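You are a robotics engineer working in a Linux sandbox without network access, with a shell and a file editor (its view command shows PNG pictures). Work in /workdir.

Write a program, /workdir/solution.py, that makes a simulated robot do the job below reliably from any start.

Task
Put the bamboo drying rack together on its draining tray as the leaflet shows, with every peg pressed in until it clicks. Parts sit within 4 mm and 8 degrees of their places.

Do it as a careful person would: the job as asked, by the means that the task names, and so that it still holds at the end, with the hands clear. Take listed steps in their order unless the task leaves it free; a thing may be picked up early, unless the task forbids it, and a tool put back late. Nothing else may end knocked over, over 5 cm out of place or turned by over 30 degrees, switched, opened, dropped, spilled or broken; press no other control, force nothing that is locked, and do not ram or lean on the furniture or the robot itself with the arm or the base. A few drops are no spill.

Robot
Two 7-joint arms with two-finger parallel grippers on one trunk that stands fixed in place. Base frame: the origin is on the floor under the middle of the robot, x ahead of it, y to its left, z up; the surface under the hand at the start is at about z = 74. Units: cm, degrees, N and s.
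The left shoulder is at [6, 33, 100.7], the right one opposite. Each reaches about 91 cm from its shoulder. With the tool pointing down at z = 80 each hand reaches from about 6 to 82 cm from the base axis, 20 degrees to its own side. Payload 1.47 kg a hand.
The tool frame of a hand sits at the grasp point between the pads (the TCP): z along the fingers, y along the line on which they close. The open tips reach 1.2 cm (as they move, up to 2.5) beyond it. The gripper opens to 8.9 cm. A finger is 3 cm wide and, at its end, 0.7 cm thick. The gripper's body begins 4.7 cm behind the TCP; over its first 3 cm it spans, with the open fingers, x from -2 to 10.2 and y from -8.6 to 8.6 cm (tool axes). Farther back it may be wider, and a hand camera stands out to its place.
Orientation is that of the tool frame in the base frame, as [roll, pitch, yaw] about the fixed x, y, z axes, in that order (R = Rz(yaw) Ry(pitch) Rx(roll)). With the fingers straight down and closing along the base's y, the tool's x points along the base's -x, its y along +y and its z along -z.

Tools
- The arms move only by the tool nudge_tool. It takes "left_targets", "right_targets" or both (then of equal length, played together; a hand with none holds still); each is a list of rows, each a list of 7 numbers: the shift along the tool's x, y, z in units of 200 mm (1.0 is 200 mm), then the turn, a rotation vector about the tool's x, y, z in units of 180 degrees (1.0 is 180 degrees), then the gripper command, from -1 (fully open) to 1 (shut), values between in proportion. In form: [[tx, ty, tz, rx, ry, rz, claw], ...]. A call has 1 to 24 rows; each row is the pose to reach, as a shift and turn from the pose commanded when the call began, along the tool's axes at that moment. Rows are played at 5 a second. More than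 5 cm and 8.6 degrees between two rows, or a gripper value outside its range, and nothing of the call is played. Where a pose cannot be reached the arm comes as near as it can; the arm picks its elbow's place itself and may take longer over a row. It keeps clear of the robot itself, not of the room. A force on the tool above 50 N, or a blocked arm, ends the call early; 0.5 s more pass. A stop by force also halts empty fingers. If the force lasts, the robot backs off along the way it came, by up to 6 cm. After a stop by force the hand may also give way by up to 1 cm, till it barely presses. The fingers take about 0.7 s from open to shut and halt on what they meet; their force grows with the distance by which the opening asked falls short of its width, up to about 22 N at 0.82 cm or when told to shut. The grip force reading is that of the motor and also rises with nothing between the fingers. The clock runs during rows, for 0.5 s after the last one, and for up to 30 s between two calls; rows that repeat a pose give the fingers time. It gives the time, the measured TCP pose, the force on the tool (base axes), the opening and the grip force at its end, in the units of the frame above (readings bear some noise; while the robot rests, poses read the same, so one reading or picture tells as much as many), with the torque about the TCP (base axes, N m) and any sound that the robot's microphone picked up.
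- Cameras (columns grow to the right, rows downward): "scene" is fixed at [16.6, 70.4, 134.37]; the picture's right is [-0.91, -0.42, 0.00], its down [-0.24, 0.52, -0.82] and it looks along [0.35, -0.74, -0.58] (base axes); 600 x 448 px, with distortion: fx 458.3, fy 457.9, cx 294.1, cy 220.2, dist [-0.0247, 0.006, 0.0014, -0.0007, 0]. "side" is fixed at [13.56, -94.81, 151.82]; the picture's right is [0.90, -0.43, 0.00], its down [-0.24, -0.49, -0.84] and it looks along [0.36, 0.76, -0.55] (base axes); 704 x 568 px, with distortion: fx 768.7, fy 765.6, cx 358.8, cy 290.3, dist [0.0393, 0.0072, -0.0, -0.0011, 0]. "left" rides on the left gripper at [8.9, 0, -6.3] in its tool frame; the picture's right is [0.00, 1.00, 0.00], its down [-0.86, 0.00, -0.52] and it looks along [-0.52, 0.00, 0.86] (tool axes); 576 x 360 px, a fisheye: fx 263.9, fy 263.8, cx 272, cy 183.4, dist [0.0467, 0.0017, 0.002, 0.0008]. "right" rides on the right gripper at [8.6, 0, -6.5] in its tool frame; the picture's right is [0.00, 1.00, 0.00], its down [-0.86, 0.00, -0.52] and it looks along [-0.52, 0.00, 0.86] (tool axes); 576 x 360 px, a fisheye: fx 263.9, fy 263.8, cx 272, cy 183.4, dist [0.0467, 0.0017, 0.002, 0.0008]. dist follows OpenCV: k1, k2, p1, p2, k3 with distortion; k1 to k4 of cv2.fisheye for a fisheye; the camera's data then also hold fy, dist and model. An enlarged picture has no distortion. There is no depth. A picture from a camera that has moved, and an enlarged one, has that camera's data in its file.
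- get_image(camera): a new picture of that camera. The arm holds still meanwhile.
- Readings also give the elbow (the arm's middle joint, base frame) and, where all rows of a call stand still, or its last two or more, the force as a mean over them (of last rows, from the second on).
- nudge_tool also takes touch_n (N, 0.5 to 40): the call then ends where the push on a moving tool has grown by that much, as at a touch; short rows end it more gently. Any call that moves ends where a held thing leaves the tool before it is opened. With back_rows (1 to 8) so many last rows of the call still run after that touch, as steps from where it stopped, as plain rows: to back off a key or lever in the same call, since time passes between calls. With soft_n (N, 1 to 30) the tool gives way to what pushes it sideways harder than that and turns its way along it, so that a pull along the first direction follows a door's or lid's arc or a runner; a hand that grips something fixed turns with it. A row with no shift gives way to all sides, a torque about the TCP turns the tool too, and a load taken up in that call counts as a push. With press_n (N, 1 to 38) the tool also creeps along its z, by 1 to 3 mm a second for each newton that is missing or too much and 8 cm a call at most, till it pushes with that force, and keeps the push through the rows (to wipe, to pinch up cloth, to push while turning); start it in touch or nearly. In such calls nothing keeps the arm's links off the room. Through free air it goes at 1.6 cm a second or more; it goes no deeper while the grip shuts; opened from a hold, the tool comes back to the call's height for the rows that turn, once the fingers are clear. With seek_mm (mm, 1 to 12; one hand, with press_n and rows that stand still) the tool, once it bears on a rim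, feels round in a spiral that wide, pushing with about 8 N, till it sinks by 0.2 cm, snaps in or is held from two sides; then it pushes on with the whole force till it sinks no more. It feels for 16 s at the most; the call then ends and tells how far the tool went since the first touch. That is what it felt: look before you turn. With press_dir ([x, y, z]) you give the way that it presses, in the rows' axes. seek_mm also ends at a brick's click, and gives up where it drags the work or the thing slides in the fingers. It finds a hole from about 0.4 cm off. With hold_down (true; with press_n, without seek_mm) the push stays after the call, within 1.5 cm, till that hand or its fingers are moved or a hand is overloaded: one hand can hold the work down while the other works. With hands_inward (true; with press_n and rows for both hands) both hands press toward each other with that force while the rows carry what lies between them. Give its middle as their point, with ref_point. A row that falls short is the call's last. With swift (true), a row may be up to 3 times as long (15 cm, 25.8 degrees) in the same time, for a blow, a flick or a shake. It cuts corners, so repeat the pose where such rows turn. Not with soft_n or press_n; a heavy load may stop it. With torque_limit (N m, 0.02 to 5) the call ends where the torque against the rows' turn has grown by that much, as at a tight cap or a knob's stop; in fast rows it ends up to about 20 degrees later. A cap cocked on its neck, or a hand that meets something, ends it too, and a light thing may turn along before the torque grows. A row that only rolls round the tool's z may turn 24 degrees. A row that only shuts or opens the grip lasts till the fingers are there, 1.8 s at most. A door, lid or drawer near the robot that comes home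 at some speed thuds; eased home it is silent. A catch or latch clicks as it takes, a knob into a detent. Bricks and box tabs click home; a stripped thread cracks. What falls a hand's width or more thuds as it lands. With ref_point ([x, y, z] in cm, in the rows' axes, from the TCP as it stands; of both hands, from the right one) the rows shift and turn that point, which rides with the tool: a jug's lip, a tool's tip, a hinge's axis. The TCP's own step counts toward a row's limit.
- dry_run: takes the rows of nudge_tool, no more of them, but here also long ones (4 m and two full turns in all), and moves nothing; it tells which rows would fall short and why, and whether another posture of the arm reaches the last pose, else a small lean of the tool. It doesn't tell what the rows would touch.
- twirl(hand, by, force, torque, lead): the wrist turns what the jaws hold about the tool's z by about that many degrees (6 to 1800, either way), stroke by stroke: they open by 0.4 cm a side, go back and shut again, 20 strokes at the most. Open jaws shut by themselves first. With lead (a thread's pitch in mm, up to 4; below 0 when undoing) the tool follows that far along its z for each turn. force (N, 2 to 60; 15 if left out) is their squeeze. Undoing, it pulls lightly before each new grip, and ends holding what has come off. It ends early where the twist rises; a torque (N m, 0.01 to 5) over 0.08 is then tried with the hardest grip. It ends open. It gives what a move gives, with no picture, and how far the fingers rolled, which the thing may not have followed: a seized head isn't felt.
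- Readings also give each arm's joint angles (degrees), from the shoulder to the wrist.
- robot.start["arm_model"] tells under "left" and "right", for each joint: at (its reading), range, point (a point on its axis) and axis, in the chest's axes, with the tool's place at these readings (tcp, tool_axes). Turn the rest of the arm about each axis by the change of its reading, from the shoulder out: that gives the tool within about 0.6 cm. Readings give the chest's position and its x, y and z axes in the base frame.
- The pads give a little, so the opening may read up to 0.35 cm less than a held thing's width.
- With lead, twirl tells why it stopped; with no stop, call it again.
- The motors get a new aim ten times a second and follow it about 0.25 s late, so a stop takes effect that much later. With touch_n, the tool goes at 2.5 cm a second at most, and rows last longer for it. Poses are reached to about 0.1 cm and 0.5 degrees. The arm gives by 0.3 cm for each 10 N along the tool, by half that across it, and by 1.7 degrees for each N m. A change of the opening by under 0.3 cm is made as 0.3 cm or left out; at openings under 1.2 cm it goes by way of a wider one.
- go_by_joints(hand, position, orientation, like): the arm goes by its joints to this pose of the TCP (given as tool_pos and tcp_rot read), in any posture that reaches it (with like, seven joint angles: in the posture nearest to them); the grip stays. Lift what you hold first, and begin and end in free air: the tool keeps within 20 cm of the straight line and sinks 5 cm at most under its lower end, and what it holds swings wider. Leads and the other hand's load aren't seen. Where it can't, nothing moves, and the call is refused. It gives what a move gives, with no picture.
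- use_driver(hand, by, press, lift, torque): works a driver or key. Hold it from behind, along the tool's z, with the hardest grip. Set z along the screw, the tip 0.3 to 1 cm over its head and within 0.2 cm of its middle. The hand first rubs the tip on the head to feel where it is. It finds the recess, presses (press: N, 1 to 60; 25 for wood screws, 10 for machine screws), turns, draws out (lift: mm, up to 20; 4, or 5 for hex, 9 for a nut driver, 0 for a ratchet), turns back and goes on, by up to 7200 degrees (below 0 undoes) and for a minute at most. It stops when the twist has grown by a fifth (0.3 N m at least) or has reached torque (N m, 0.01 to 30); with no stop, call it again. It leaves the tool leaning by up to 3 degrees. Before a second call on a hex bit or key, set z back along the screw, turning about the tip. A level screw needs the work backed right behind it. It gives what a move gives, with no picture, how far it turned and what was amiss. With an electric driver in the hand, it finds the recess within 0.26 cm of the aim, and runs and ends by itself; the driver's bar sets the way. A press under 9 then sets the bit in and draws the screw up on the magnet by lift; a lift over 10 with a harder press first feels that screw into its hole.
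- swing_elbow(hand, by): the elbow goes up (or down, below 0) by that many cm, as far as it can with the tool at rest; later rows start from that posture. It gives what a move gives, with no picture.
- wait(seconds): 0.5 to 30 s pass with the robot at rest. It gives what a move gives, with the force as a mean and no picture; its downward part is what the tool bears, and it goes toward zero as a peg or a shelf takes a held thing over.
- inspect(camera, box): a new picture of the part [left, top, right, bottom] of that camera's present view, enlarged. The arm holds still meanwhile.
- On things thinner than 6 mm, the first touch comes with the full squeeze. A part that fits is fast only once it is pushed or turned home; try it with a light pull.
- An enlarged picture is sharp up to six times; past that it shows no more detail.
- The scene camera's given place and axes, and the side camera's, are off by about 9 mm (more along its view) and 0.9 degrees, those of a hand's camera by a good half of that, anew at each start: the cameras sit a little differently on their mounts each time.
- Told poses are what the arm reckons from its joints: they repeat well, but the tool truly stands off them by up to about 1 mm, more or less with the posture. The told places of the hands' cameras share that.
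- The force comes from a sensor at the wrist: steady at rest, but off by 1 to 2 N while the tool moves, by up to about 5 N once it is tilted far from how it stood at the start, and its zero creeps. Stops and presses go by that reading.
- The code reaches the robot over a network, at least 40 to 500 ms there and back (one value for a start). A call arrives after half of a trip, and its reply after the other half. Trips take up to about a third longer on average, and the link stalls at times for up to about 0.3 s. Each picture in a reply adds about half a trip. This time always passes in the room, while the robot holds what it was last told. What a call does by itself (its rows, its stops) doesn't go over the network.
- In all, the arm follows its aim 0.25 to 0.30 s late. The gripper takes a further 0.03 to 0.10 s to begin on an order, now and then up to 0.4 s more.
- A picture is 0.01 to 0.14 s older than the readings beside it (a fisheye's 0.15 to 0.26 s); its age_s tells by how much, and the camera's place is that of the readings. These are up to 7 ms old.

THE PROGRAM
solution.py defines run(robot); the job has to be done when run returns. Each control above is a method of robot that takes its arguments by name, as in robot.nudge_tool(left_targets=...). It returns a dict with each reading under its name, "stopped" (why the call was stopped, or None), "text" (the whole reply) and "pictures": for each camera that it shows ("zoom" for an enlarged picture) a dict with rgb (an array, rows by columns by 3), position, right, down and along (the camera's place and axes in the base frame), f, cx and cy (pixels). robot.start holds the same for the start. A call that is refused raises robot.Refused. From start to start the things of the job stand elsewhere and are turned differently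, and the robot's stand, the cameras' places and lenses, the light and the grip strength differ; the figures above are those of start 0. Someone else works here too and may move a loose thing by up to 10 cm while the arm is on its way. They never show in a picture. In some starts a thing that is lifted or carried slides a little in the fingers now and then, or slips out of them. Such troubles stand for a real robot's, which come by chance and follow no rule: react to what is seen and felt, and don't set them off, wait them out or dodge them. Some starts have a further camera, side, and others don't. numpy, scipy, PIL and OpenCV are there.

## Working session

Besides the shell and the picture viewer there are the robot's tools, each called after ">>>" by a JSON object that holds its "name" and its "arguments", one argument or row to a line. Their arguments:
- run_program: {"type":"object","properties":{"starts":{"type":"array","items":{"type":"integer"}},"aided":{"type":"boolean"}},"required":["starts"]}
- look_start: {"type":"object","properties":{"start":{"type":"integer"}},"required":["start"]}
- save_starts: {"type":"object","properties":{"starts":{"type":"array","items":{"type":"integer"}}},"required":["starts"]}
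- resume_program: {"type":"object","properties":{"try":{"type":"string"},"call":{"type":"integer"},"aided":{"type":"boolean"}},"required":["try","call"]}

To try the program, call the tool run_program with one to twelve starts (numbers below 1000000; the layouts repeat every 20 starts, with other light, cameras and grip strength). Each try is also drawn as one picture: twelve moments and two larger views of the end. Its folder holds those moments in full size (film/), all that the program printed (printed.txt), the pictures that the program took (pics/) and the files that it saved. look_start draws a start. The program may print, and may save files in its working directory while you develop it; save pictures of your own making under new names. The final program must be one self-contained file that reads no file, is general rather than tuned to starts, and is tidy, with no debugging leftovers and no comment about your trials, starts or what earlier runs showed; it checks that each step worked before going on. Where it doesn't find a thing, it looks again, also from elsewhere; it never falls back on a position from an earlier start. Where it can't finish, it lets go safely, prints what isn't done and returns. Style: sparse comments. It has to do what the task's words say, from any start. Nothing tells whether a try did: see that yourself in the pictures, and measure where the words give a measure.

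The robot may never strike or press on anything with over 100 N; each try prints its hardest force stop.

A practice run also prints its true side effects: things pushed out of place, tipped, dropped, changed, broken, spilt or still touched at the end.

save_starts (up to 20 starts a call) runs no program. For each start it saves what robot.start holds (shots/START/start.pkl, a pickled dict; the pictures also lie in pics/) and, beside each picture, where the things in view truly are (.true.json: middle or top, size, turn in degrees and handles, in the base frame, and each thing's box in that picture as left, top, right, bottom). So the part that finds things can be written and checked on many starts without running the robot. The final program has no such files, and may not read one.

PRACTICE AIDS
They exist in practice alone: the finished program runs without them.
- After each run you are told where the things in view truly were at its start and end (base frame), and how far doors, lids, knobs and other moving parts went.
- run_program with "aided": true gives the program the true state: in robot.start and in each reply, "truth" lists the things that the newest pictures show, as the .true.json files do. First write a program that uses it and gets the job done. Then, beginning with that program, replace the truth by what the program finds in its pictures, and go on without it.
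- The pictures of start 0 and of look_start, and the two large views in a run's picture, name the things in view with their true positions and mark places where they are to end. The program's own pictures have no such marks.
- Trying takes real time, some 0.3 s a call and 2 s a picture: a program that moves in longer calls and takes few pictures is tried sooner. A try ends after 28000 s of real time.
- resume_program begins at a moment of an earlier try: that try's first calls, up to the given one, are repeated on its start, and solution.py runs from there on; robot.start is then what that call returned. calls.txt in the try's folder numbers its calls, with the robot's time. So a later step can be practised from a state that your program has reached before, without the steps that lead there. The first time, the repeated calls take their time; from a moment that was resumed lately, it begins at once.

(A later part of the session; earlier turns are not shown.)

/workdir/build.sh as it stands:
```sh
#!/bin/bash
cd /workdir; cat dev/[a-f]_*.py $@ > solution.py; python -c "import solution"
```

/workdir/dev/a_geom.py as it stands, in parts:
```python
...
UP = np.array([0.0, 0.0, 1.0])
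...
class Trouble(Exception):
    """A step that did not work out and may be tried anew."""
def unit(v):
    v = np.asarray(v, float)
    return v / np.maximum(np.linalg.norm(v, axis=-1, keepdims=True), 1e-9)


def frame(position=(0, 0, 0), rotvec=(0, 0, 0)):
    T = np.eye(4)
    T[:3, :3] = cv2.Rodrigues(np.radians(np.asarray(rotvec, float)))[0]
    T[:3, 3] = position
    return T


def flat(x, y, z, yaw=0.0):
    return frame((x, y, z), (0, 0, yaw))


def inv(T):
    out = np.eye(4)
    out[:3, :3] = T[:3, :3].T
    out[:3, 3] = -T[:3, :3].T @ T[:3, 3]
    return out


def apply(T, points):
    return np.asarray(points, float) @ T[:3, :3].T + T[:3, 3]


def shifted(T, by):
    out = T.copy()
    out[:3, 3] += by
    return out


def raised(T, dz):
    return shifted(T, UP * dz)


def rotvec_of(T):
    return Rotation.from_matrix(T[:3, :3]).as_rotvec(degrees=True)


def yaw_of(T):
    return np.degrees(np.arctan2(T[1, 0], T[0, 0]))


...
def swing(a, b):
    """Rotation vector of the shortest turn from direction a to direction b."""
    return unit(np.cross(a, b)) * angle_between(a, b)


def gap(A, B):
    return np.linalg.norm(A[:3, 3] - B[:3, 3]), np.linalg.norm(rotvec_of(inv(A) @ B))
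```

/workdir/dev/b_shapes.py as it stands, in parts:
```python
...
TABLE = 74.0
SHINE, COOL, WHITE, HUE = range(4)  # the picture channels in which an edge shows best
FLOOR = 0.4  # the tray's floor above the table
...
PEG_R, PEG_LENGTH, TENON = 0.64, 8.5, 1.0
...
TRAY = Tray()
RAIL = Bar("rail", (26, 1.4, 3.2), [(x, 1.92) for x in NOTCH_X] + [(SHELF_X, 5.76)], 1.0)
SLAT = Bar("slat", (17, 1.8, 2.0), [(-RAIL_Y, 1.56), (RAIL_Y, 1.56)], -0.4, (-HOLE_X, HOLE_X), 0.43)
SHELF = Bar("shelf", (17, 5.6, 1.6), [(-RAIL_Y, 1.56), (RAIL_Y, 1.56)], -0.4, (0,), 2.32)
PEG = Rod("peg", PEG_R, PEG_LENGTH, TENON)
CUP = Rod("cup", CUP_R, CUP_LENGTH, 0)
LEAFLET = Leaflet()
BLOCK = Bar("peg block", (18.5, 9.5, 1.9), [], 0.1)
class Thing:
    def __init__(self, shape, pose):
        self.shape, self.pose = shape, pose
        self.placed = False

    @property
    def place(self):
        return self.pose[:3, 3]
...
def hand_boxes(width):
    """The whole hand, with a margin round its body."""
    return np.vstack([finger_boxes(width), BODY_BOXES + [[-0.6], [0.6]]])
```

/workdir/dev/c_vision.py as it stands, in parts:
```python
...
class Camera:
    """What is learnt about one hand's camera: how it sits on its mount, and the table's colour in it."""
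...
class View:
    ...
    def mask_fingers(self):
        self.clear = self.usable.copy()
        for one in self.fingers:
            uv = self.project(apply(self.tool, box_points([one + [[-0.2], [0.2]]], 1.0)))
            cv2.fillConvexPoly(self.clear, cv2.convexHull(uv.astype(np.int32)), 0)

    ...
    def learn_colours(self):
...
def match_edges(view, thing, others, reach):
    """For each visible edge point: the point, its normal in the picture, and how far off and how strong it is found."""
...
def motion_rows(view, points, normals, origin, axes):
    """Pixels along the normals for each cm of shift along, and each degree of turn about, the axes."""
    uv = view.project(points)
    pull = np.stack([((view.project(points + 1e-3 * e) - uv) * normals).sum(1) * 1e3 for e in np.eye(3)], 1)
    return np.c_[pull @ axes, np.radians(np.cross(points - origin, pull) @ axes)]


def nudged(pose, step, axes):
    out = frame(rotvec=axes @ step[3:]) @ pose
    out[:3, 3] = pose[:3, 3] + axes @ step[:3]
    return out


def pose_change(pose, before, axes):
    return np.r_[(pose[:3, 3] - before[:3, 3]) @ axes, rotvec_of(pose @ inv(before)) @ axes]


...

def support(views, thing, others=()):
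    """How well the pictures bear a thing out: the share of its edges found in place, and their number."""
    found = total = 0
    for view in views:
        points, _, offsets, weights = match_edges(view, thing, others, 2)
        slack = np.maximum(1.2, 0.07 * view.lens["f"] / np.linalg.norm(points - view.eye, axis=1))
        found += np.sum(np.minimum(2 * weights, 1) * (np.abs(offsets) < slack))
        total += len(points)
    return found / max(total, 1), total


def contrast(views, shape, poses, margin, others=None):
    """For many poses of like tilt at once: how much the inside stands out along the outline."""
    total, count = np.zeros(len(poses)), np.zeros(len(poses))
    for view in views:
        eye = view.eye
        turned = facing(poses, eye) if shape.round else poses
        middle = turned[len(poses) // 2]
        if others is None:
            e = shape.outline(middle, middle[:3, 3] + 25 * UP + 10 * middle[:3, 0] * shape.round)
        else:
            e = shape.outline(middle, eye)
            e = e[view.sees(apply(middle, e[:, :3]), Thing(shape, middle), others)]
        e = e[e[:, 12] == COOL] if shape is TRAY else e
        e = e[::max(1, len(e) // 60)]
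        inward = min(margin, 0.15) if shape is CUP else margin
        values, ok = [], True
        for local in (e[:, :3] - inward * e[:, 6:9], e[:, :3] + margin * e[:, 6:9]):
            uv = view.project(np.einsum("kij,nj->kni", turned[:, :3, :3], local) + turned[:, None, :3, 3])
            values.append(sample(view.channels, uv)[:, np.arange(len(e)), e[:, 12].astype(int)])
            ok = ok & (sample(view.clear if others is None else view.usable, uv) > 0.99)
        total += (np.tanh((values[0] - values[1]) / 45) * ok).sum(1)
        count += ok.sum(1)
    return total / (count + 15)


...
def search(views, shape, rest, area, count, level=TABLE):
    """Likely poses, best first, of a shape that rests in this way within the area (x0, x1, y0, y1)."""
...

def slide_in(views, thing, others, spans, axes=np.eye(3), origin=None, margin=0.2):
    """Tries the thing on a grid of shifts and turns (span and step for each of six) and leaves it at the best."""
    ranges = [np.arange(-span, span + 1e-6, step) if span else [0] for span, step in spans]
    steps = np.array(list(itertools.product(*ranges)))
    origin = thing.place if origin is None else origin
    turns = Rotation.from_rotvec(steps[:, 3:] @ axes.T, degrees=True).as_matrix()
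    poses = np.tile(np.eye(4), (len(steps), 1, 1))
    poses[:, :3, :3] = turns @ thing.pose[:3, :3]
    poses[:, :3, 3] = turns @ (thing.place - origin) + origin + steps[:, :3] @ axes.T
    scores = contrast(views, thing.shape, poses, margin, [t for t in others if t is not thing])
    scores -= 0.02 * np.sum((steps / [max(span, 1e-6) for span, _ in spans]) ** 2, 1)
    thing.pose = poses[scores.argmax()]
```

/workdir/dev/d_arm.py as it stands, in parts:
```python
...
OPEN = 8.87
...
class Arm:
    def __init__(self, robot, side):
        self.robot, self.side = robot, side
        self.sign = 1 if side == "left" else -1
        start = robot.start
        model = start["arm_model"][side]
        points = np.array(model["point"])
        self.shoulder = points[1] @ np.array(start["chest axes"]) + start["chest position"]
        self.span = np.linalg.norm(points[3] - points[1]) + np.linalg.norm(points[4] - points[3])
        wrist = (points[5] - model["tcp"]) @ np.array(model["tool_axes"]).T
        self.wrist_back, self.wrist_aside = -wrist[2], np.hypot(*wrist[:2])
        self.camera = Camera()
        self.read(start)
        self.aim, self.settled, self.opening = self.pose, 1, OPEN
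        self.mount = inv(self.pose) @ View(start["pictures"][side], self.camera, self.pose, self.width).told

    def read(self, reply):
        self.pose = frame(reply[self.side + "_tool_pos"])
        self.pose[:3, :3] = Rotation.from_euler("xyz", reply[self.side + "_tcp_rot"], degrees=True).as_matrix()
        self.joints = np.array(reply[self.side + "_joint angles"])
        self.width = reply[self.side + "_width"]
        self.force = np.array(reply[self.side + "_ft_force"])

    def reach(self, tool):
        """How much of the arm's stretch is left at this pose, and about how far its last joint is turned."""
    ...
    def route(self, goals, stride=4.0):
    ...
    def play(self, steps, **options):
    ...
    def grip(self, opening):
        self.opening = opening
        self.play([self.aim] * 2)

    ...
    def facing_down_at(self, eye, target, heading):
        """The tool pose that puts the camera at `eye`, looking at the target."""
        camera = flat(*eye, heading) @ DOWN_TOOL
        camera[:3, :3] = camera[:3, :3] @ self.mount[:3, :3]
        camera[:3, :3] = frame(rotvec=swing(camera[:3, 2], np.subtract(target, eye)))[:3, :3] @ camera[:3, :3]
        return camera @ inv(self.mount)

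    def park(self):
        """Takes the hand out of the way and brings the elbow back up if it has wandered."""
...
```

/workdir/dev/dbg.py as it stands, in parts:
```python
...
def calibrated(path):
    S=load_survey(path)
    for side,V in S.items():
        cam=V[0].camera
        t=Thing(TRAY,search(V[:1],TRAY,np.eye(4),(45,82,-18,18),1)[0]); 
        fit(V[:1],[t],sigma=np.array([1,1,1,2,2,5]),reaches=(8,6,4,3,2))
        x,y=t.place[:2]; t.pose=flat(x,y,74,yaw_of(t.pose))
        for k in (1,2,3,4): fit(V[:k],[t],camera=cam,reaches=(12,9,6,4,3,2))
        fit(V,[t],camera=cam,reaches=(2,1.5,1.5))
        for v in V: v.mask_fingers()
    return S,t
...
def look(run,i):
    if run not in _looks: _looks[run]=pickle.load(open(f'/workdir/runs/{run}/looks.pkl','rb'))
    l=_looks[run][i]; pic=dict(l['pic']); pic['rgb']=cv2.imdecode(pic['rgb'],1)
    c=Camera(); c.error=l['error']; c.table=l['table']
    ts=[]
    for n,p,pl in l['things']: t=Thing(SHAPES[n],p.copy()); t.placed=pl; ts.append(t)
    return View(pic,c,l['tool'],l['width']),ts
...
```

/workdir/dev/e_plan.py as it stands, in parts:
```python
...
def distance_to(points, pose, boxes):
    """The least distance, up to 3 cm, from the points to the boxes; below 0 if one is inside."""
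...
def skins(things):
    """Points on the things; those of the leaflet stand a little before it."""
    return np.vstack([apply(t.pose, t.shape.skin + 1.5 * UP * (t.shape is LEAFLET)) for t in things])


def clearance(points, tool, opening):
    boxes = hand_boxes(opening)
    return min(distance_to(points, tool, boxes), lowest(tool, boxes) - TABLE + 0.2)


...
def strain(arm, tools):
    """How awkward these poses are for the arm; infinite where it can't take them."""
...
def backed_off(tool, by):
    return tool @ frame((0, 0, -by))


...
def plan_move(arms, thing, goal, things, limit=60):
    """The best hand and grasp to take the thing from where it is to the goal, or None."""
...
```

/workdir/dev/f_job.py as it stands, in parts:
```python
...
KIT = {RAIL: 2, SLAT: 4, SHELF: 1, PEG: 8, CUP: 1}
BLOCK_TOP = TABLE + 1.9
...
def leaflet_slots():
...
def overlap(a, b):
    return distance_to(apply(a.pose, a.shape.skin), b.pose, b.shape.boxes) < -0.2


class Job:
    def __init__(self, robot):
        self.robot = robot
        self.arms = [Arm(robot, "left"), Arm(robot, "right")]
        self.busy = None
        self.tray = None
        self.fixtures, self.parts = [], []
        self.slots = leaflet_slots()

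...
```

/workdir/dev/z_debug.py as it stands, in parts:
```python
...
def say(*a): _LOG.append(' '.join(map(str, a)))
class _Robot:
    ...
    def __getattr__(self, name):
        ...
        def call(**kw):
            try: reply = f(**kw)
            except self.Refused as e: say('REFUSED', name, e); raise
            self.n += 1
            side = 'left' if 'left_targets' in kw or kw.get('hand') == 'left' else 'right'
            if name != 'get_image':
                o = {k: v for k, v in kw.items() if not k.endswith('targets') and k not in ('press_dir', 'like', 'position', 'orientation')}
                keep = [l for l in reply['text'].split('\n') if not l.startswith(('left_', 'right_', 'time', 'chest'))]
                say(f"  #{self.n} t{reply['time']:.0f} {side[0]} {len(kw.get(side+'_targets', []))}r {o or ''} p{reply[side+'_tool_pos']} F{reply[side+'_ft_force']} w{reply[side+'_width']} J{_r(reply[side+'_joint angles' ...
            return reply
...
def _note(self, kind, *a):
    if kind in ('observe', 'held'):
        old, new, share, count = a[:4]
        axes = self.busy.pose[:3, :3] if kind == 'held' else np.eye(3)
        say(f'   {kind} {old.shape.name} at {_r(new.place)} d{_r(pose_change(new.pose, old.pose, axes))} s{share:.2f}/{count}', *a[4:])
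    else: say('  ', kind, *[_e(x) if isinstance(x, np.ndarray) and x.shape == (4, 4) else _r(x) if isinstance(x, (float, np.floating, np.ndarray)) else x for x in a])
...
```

View /workdir/tmp/a.png

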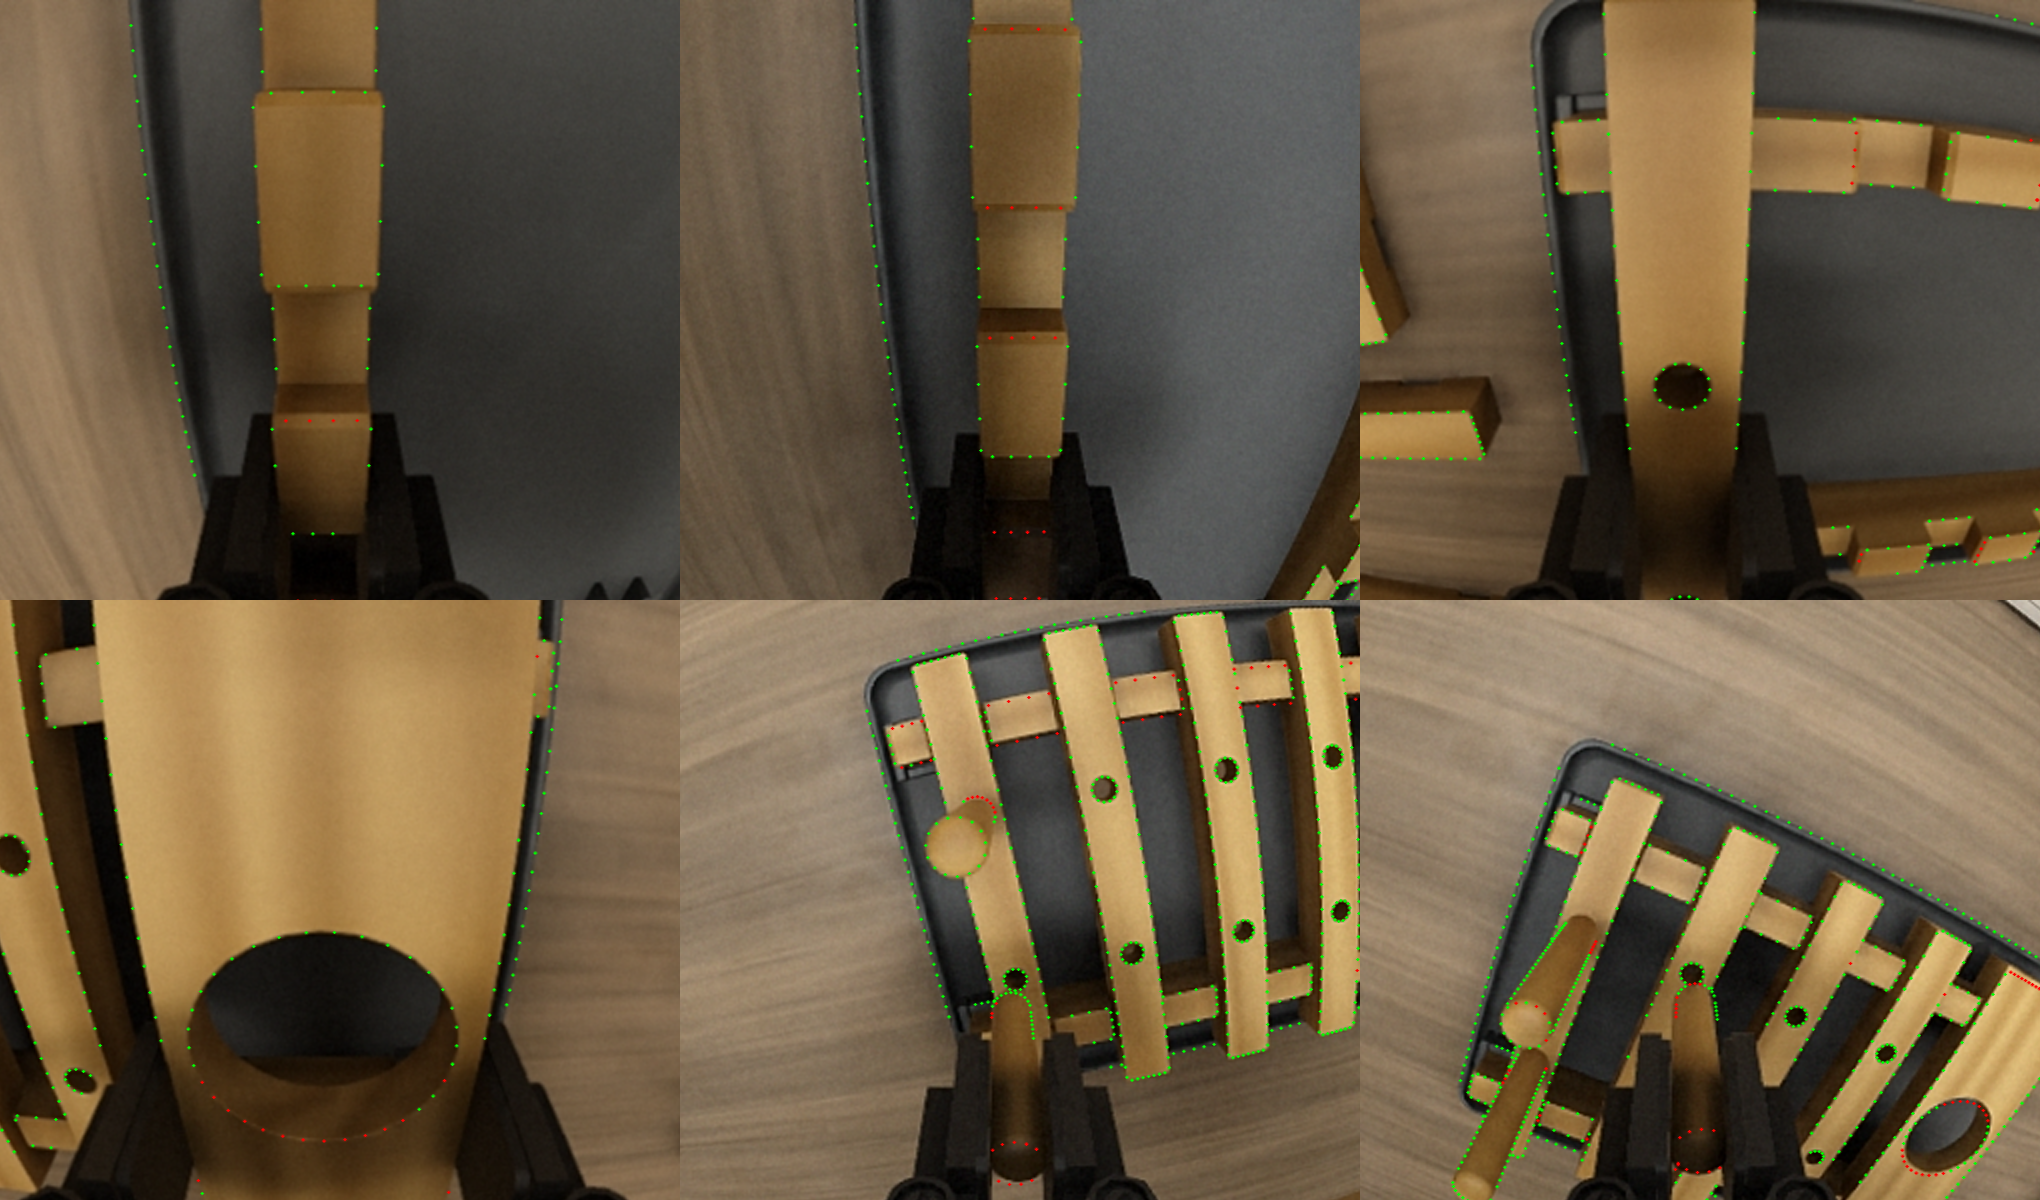

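```bash
cd /workdir; export OMP_NUM_THREADS=1 OPENBLAS_NUM_THREADS=1; python - <<'E'
s=open('dev/c_vision.py').read()
a=s.index('def nudged('); b=s.index('def support(')
s=s[:a]+'''def motion(step, origin, axes):
    """The move that shifts along the axes and turns about them at the origin."""
    move = frame(rotvec=axes @ step[3:])
    move[:3, 3] = origin - move[:3, :3] @ origin + axes @ step[:3]
    return move


RESTING = np.array([1, 1, 0.03, 0.05, 0.05, 5])
LOOSE = np.array([1, 1, 1, 5, 5, 5])
PIXEL_NOISE = 0.8


def fit(views, things, others=(), sigma=RESTING, axes=np.eye(3), reaches=(4, 3, 2, 1.5), camera=None):
    """Moves the things as one, and with `camera` also that camera's mount, till their edges lie on those in the views."""
    others = list(things) + [t for t in others if t not in things]
    prior = np.r_[sigma, [1] * 6 + [0.03, 0.03, 0.03, 0.04, 0.04, 0.04] * len(views) if camera else []] ** -2.0
    moved = np.zeros(6)
    for reach in reaches:
        blocks, offsets, weights = [], [], []
        origin = things[0].place
        for (j, view), thing in itertools.product(enumerate(views), things):
            points, normals, off, weight = match_edges(view, thing, others, reach)
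            rows = np.zeros((len(points), len(prior)))
            rows[:, :6] = motion_rows(view, points, normals, origin, axes)
            if camera:
                rows[:, 6:12] = -motion_rows(view, points, normals, view.eye, view.pose[:3, :3])
                rows[:, 12 + 6 * j:18 + 6 * j] = rows[:, 6:12]
            blocks.append(rows), offsets.append(off), weights.append(weight)
        J, r, w = np.vstack(blocks), np.concatenate(offsets), np.concatenate(weights) / PIXEL_NOISE ** 2
        errors = [camera.error] + [view.slack for view in views] if camera else []
        state = np.concatenate([moved] + [np.r_[T[:3, 3], rotvec_of(T)] for T in errors])
        step = np.zeros(len(prior))
        for width in (1.0, 0.5, 0.3, 0.3):
            Jw = J.T * (w / (1 + ((r - J @ step) / (width * reach)) ** 2) ** 2)
            step = np.linalg.solve(Jw @ J + np.diag(prior), Jw @ r - prior * state)
        moved = moved + step[:6]
        move = motion(step[:6], origin, axes)
        for thing in things:
            thing.pose = move @ thing.pose
        for T, change in zip(errors, step[6:].reshape(-1, 2, 3)):
            T[:] = T @ frame(*change)


'''+s[b:]
a=s.index('def slide_in(')
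s=s[:a]+'''def slide_in(views, thing, others, spans, axes=np.eye(3), origin=None, margin=0.2):
    """Tries the thing on a grid of shifts and turns (span and step for each of six) and leaves it at the best."""
    ranges = [np.arange(-span, span + 1e-6, step) if span else [0] for span, step in spans]
    steps = np.array(list(itertools.product(*ranges)))
    origin = thing.place if origin is None else origin
    turns = Rotation.from_rotvec(steps[:, 3:] @ axes.T, degrees=True).as_matrix()
    poses = np.tile(np.eye(4), (len(steps), 1, 1))
    poses[:, :3, :3] = turns @ thing.pose[:3, :3]
    poses[:, :3, 3] = turns @ (thing.place - origin) + origin + steps[:, :3] @ axes.T
    scores = contrast(views, thing.shape, poses, margin, [t for t in others if t is not thing])
    scores -= 0.02 * np.sum((steps / [max(span, 1e-6) for span, _ in spans]) ** 2, 1)
    thing.pose = poses[scores.argmax()]
'''
s=s.replace('''        e = e[e[:, 12] == COOL] if shape is TRAY else e
''','''        e = e[e[:, 12] == COOL] if shape is TRAY else e
        if not len(e):
            continue
''')
open('dev/c_vision.py','w').write(s)

s=open('dev/d_arm.py').read()
s=s.replace('''        self.force = np.array(reply[self.side + "_ft_force"])
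''','''        self.force = np.array(reply[self.side + "_ft_force"])
        self.clicked |= any(word in str(reply.get("heard")) for word in ("snap", "click"))
''').replace('''        self.camera = Camera()
''','''        self.camera = Camera()
        self.clicked = False
''')
open('dev/d_arm.py','w').write(s)

s=open('dev/f_job.py').read()
a=s.index('class Job:')
s=s[:a]+'''NONE = (0, 1)  # no span to try along an axis


class Job:
    def __init__(self, robot):
        self.robot = robot
        self.arms = [Arm(robot, "left"), Arm(robot, "right")]
        self.busy = self.load = self.tray = self.block = None
        self.fixtures, self.parts, self.missing = [], [], []
        self.slots = leaflet_slots()

    @property
    def things(self):
        return self.fixtures + self.parts

    def use(self, arm):
        if self.busy not in (None, arm):
            self.busy.park()
        self.busy = arm

    def note(self, *args):
        pass

    # -------- finding things

    def look_from(self, arm, eye, target, heading):
        self.use(arm)
        arm.opening = OPEN
        arm.move(arm.facing_down_at(eye, target, heading))
        return arm.look()

    def first_sight(self, arm):
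        """The tray as this hand's camera shows it before its mount is known."""
        for x, y, heading in ((46, 14, 25), (54, 4, 60), (50, -4, 25), (52, 22, 90)):
            view = self.look_from(arm, (x, y * arm.sign, TABLE + 35), (x + 10, (y - 4) * arm.sign, TABLE),
                                  heading * arm.sign)
            arm.camera.table = view.learn_colours()
            for pose in search([view], TRAY, np.eye(4), (40, 86, -24, 24), 3):
                tray = Thing(TRAY, pose)
                fit([view], [tray], sigma=np.array([1, 1, 1, 2, 2, 5]), reaches=(8, 6, 4, 3, 2))
                share, count = support([view], tray)
                if share > 0.8 and count > 100:
                    return view, Thing(TRAY, flat(*tray.place[:2], TABLE, yaw_of(tray.pose) % 180 - 180))
        raise Trouble("the tray is not to be seen")

    def calibrate(self, arm):
        """Looks at the tray from all sides and learns from it how the camera sits on the hand."""
        view, tray = self.first_sight(arm)
        views = [view]
        for eye, target, heading in (((-4, 3, 34), (-4, 15, 0), 95), ((2, 10, 32), (-2, 10, 0), 165),
                                     ((-6, 29, 32), (-4, 11, 0), 255)):
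            fit(views, [tray], camera=arm.camera, reaches=(12, 9, 6, 4, 3, 2))
            eye, target = tray.place + np.array([eye, target]) * (1, arm.sign, 1)
            views.append(self.look_from(arm, eye, target, heading * arm.sign))
        fit(views, [tray], camera=arm.camera, reaches=(12, 9, 6, 4, 3, 2, 1.5, 1.5))
        for view in views:
            view.mask_fingers()
        self.tray = tray
        return views

    def find(self, views, shape, count, area, rest=None, level=TABLE):
        """Adds up to `count` things of this shape that are not yet known."""
        rest = shape.rests[0] if rest is None else rest
        trials = [Thing(shape, pose) for pose in search(views, shape, rest, area, 2 * KIT[shape] + 4, level)]
        found = []
        while len(found) < count:
            trials = [t for t in trials if not any(overlap(t, other) for other in self.parts)]
            for trial in trials:
                fit(views, [trial], self.things, reaches=(3, 2, 1.5))
            scored = [(support(views, t, self.things), t) for t in trials]
            scored = [(share, t) for (share, n), t in scored if share > (0.55 if shape is PEG else 0.72) and n > 40]
            if not scored:
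                break
            best = max(scored, key=lambda pair: pair[0])[1]
            trials.remove(best)
            if not any(overlap(best, other) for other in self.parts):
                found.append(best)
                self.parts.append(best)
                self.note('found', shape.name, best.pose, max(pair[0] for pair in scored))
        return found

    def locate_block(self):
        spots = np.array([t.place[:2] for t in self.parts if t.shape is PEG and not t.placed and t.pose[2, 2] > 0.9])
        if len(spots) == KIT[PEG]:
            along = np.linalg.svd(spots - spots.mean(0))[2][0]
            self.fixtures[2:] = [Thing(BLOCK, flat(*spots.mean(0), (TABLE + BLOCK_TOP) / 2,
                                                   np.degrees(np.arctan2(along[1], along[0]))))]

    def survey(self):
        for arm in self.arms:
            arm.park()
        right, left = (self.calibrate(arm) for arm in self.arms[::-1])
        x, y, _ = self.tray.place
        leaflet = Thing(LEAFLET, flat(x + 21, y + 3, TABLE + 0.55, -90) @ frame(rotvec=(60, 0, 0)))
        slide_in(left + right, leaflet, [], [(9, 0.6), (18, 2), NONE, NONE, NONE, (12, 2)], margin=0.7)
        fit(left + right, [leaflet], reaches=(8, 6, 4, 3, 2))
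        self.fixtures = [self.tray, leaflet]
        for shape, views, low, high in ((PEG, right, -42, 8), (CUP, right, -42, 8), (SHELF, left, -8, 42),
                                        (RAIL, left + right, -42, 42), (SLAT, left, -8, 42)):
            found = self.find(views, shape, KIT[shape], (x - 30, x + 26, y + low, y + high),
                              level=BLOCK_TOP - TENON if shape is PEG else TABLE)
            self.missing += [Thing(shape, flat(x, y + (low + high) / 2, TABLE))] * (KIT[shape] - len(found))
        self.locate_block()

    def viewpoints(self, target):
        """Poses of one hand from which to see the target from several sides."""
        arm = min(self.arms, key=lambda a: np.linalg.norm(a.shoulder - target) - 6 * (a is self.busy))
        points = skins(self.things)
        back = unit((arm.shoulder - target) * (1, 1, 0))
        ahead = np.degrees(np.arctan2(back[1], back[0]))
        for heading in ahead + np.array([0, 110, -110, 55, -55]):
            side = flat(0, 0, 0, heading)[:3, 0]
            for pull in (0, 5, 10, 15, 20):
                tool = arm.facing_down_at(target + 27 * UP - 7 * side + pull * back, target + 7 * side, heading)
                if strain(arm, [tool]) < 5 and clearance(points, tool, OPEN) > 2.5:
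                    yield arm, tool
                    break

    def recover(self):
        """Looks for the parts that are not where they were."""
        while self.missing:
            lost = self.missing.pop()
            shape, (x, y, _) = lost.shape, lost.place
            views, found = [], False
            for arm, tool in self.viewpoints(np.array([x, y, TABLE])):
                self.use(arm)
                arm.opening = OPEN
                self.travel(arm, tool)
                views.append(self.observe(arm))
                if len(views) > 1:
                    levels = [TABLE, TABLE + FLOOR]
                    ways = [(rest, level) for rest in shape.rests + shape.spills for level in levels]
                    ways = [(shape.rests[0], BLOCK_TOP - TENON)] * (shape is PEG) + ways
                    found = any(self.find(views, shape, 1, (x - 20, x + 20, y - 20, y + 20), *way) for way in ways)
                if found:
                    break
            if not found:
                self.note('LOST', shape.name)
        self.locate_block()

    def lose(self, thing):
        self.parts.remove(thing)
        self.missing.append(thing)
        for slot in self.slots:
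            if slot.thing is thing:
                slot.thing = None

    def track(self, views, thing, sigma):
        """Fits a thing to the pictures. True if it is there, False if not, None if they can't tell."""
        others = [t for t in self.things if t is not thing]
        if support(views, thing, others)[1] < 25:
            return None
        trial = Thing(thing.shape, thing.pose)
        fit(views, [trial], others, sigma, reaches=(5, 3, 2, 1.5))
        share, count = support(views, trial, others)
        if share < 0.75 and not thing.placed:
            second = Thing(thing.shape, thing.pose)
            slide_in(views, second, others, [(1.2, 0.15), (1.2, 0.15), NONE, NONE, NONE, NONE if thing.shape.round else (4, 1)])
            fit(views, [second], others, sigma, reaches=(3, 2, 1.5))
            if support(views, second, others)[0] > share + 0.1:
                trial = second
                share, count = support(views, trial, others)
        self.note('observe', thing, trial, share, count)
        if share < (0.3 if thing.shape.round else 0.5):
            return False
        thing.pose = trial.pose
        return True

    def observe(self, arm, earlier=()):
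        """Takes a picture and brings the things near the hand up to date."""
        view = arm.look()
        views = [*earlier, view]
        near = [t for t in self.parts if t is not self.load and np.linalg.norm(t.place - view.eye) < 34]
        rack = [self.tray] + [t for t in self.parts if t.placed]
        if np.linalg.norm(self.tray.place - view.eye) < 34 and sum(support(views, t, self.things)[1] for t in rack) > 60:
            before = Thing(TRAY, self.tray.pose)
            fit(views, rack, self.things, np.array([0.2, 0.2, 0.05, 0.01, 0.01, 0.3]), reaches=(6, 4, 3, 2))
            self.note('observe', before, self.tray, *support(views, self.tray, self.things))
        for thing in near:
            sigma = np.array([0.06, 0.06, 0.01, 0.02, 0.02, 0.3] if thing.placed else [0.3, 0.3, 0.02, 0.05, 0.05, 1.5])
            thing.seen = self.track(views, thing, sigma)
            if thing.seen is False and not (thing.placed and thing.shape is PEG):
                self.lose(thing)
        return view

    # -------- moving things

    def travel(self, arm, goal):
        """Goes to the goal, only as high as is needed to clear everything on the way."""
        load = self.load
        points = skins([t for t in self.things if t is not load])
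        boxes = hand_boxes(arm.width if load else arm.opening)
        level = max(arm.aim[2, 3], goal[2, 3], 0 if load else TABLE + 15)
        for z in np.arange(level, level + 20, 1.5):
            goals = [raised(arm.aim, z - arm.aim[2, 3]), raised(goal, z - goal[2, 3]), goal]
            steps = [step for step in arm.route(goals[:2], 2.0) if step[2, 3] > z - 0.01]
            if all(distance_to(points, step, boxes) > 1.2
                   and not (load and distance_to(points, step @ load.offset, load.shape.boxes) < 1.2) for step in steps):
                break
        goals = [g for g, before in zip(goals, [arm.aim] + goals) if max(gap(g, before)) > 0.01] or [goal]
        arrived = arm.move(*goals)
        self.check_load(arm)
        if not arrived:
            raise Trouble("the arm did not get there")

    def check_load(self, arm):
        if self.load:
            self.load.pose = arm.pose @ self.load.offset
            if arm.width < 0.6:
                self.lose(self.load)
                self.load = None
                raise Trouble("the part slipped out")

    def choose(self, slot):
        best = None
        for thing in self.parts:
            if thing.shape is slot.shape and not thing.placed and thing.pose[2, 2] > 0.9:
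                best = plan_move(self.arms, thing, slot.goal(self.tray), self.things, best.cost if best else 60) or best
        if best is None:
            raise Trouble("no part for it can be reached")
        return best

    def pick(self, plan):
        arm, thing = plan.arm, plan.thing
        self.use(arm)
        arm.opening = OPEN
        tool = plan.pick @ plan.grasp.tool
        self.travel(arm, backed_off(tool, 8))
        before = thing.pose
        self.observe(arm)
        if self.missing or not thing.seen:
            raise Trouble("a part is not where it was")
        tool = thing.pose @ inv(before) @ tool if not thing.shape.round else shifted(tool, thing.place - before[:3, 3])
        arm.opening = plan.pick_opening
        arm.move(backed_off(tool, 3.5), stride=1.2)
        if not arm.move(tool, stride=0.5, touch_n=6):
            raise Trouble("the fingers met something")
        arm.grip(0)
        if abs(arm.width - plan.grasp.width) > 0.4:
            arm.grip(plan.pick_opening)
            raise Trouble("the fingers did not close on the part")
        # The pads centre the part and square it; along them it stays where it was.
        thing.offset = inv(plan.grasp.tool)
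        thing.offset[[0, 2], 3] = apply(inv(arm.pose), thing.place)[[0, 2]]
        self.load = thing

    def inspect_load(self, arm, view):
        """Finds how the part lies in the fingers."""
        thing, axes = self.load, arm.pose[:3, :3]
        before = Thing(thing.shape, thing.pose)
        others = [t for t in self.things if t is not thing]
        fit([view], [thing], others, np.array([0.08, 0.08, 0.03, 0.2, 0.5, 0.2]), axes, (6, 4, 3, 2, 1.5))
        self.note('held', before, thing, *support([view], thing, others))
        slid = Thing(thing.shape, before.pose)
        pads = apply(arm.pose, (0, 0, 1.2))
        slide_in([view], slid, others, [(1.5, 0.15), NONE, (1.5, 0.15), NONE, (20, 2), NONE], axes, pads, 0.12)
        fit([view], [slid], others, np.array([0.3, 0.08, 0.3, 0.2, 3, 0.2]), axes, (6, 4, 3, 2, 1.5))
        self.note('held', before, slid, *support([view], slid, others), 'loose')
        if support([view], slid, others)[0] > support([view], thing, others)[0] + 0.15:
            thing.pose = slid.pose
        thing.offset = inv(arm.pose) @ thing.pose

    def press_peg(self, arm, seat):
        down = (-arm.aim[2, :3]).tolist()
        arm.clicked = False
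        arm.play([arm.aim] * 4, press_n=10, seek_mm=4, press_dir=down)
        if arm.pose[2, 3] - seat[2, 3] > TENON - 0.15:
            return False
        for _ in range(7):
            if arm.clicked or arm.force[2] > 30 or arm.pose[2, 3] < seat[2, 3] - 0.6:
                break
            aim = raised(arm.aim, -0.5)
            arm.play([raised(arm.aim, -0.25), aim, aim])
            arm.aim = aim
        self.note('pressed', arm.clicked, arm.force)
        return True

    def place(self, plan, slot):
        arm, thing = plan.arm, plan.thing
        variant = inv(slot.goal(self.tray)) @ plan.place
        self.travel(arm, raised(plan.place @ inv(thing.offset), slot.depth + (7 if thing.shape is RAIL else 1.8)))
        for attempt in range(4):
            self.inspect_load(arm, self.observe(arm))
            goal = slot.goal(self.tray)
            tool = goal @ variant @ inv(thing.offset)
            if thing.shape.round:
                tool = frame(rotvec=swing(thing.pose[:3, 2], UP)) @ arm.pose
                tool[:3, 3] = goal[:3, 3] - tool[:3, :3] @ thing.offset[:3, 3]
            arm.move(raised(tool, slot.depth + 0.3), stride=2)
            self.check_load(arm)
            if thing.shape is PEG:
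                seated = self.press_peg(arm, tool)
            else:
                arm.move(raised(tool, -0.25), stride=0.15, touch_n=6)
                seated = arm.pose[2, 3] - tool[2, 3] < 0.2
            self.note('short', arm.pose[2, 3] - tool[2, 3], arm.pose[:3, 3] - tool[:3, 3])
            if seated:
                break
            arm.move(raised(tool, slot.depth + 1.8))
            self.check_load(arm)
        thing.pose = slot.goal(self.tray)
        thing.placed, slot.thing, self.load = True, thing, None
        arm.opening = plan.place_opening
        arm.aim = arm.pose
        arm.grip(plan.place_opening)
        arm.move(backed_off(arm.aim, 4))
        arm.opening = OPEN
        arm.move(backed_off(arm.aim, 4), stride=1.5)
        self.observe(arm)

    def fill(self, slot):
        self.recover()
        plan = self.choose(slot)
        self.pick(plan)
        self.place(plan, slot)

    def assemble(self):
        tries = dict.fromkeys(self.slots, 0)
        while True:
            ready = [s for s in self.slots if not s.thing and tries[s] < 3 and all(b.thing for b in s.bearers)]
            if not ready:
                return
            tries[ready[0]] += 1
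            try:
                self.fill(ready[0])
            except Trouble:
                if self.load:
                    raise
                self.busy.move(backed_off(self.busy.aim, 6))


def run(robot):
    job = Job(robot)
    try:
        job.survey()
        job.assemble()
    except Trouble as trouble:
        print("Stopped:", trouble)
    job.use(None)
    undone = [slot.name for slot in job.slots if not slot.thing]
    print("Not done: " + ", ".join(undone) if undone else "The rack is assembled.")
'''
open('dev/f_job.py','w').write(s)
s=open('dev/b_shapes.py').read()
s=s.replace("        self.placed = False\n","        self.placed = False\n        self.seen = None\n        self.offset = None  # its pose in the tool's frame while it is held\n")
open('dev/b_shapes.py','w').write(s)
s=open('dev/z_debug.py').read()
s=s.replace("pose_change(new.pose, old.pose, axes)","np.r_[(new.place-old.place)@axes, rotvec_of(new.pose@inv(old.pose))@axes]")
s=s.replace("not l.startswith(('left_', 'right_', 'time', 'chest'))","not l.startswith(('left_', 'right_', 'time', 'chest')) and 'joints allow' not in l")
s=s.replace("w{reply[side+'_width']} J","w{reply[side+'_width']} g{reply[side+'_grip_force']:.0f} J")
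s=s.replace("if name != 'get_image':","if name == 'get_image' and reply.get('heard'): say('  HEARD', reply['heard'])\n            if name != 'get_image':")
open('dev/z_debug.py','w').write(s)
E
./build.sh dev/z_debug.py; sed -i 's/fit(V\[:k\],\[t\],camera=cam,reaches=(12,9,6,4,3,2))/fit(V[:k],[t],camera=cam,reaches=(12,9,6,4,3,2))/' dev/dbg.py; python tmp/t4.py | head -6
```

```text
runs/006_start15
   left [55.21  6.15 74.   89.85] [ 0.07  0.34  0.46 -0.27  0.16 -0.1 ] [1.0, 1.0, 1.0, 1.0] 0.01 1.3
   right [55.36  6.32 73.99 89.75] [ 0.42  0.07 -0.4  -0.    0.28  0.1 ] [1.0, 1.0, 1.0, 0.91] 0.02 0.5
runs/006_start3
   left [60.03  1.2  74.   90.07] [-0.18 -0.35  0.21 -0.58 -0.05 -0.22] [1.0, 1.0, 1.0, 0.99] 0.01 0.5
   right [59.95  1.17 73.99 90.1 ] [ 0.18  0.47  0.15 -0.11  0.7   0.13] [1.0, 0.99, 1.0, 1.0] 0.02 0.5
```

```bash
cd /workdir; ls; ls dev runs; wc -l dev/*.py solution.py; cat build.sh
```

```text
build.sh
dev
pics
runs
shots
solution.py
start0
tmp
dev:
a_geom.py
arm0.py
b_shapes.py
base0.py
c_vision.py
d_arm.py
dbg.py
e_plan.py
f_job.py
fit0.py
x_survey.py
z_debug.py

runs:
002_start0
003_start0
004_start0
005_start0
006_start15
006_start3
006_start4
006_start8
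007_start0
007_start1
007_start13
007_start3
008_start0
009_start0
    75 dev/a_geom.py
    56 dev/arm0.py
   245 dev/b_shapes.py
    23 dev/base0.py
   298 dev/c_vision.py
   118 dev/d_arm.py
    95 dev/dbg.py
   126 dev/e_plan.py
   381 dev/f_job.py
    39 dev/fit0.py
    20 dev/x_survey.py
    69 dev/z_debug.py
  1312 solution.py
  2857 total
#!/bin/bash
cd /workdir; cat dev/[a-f]_*.py $@ > solution.py; python -c "import solution"
```

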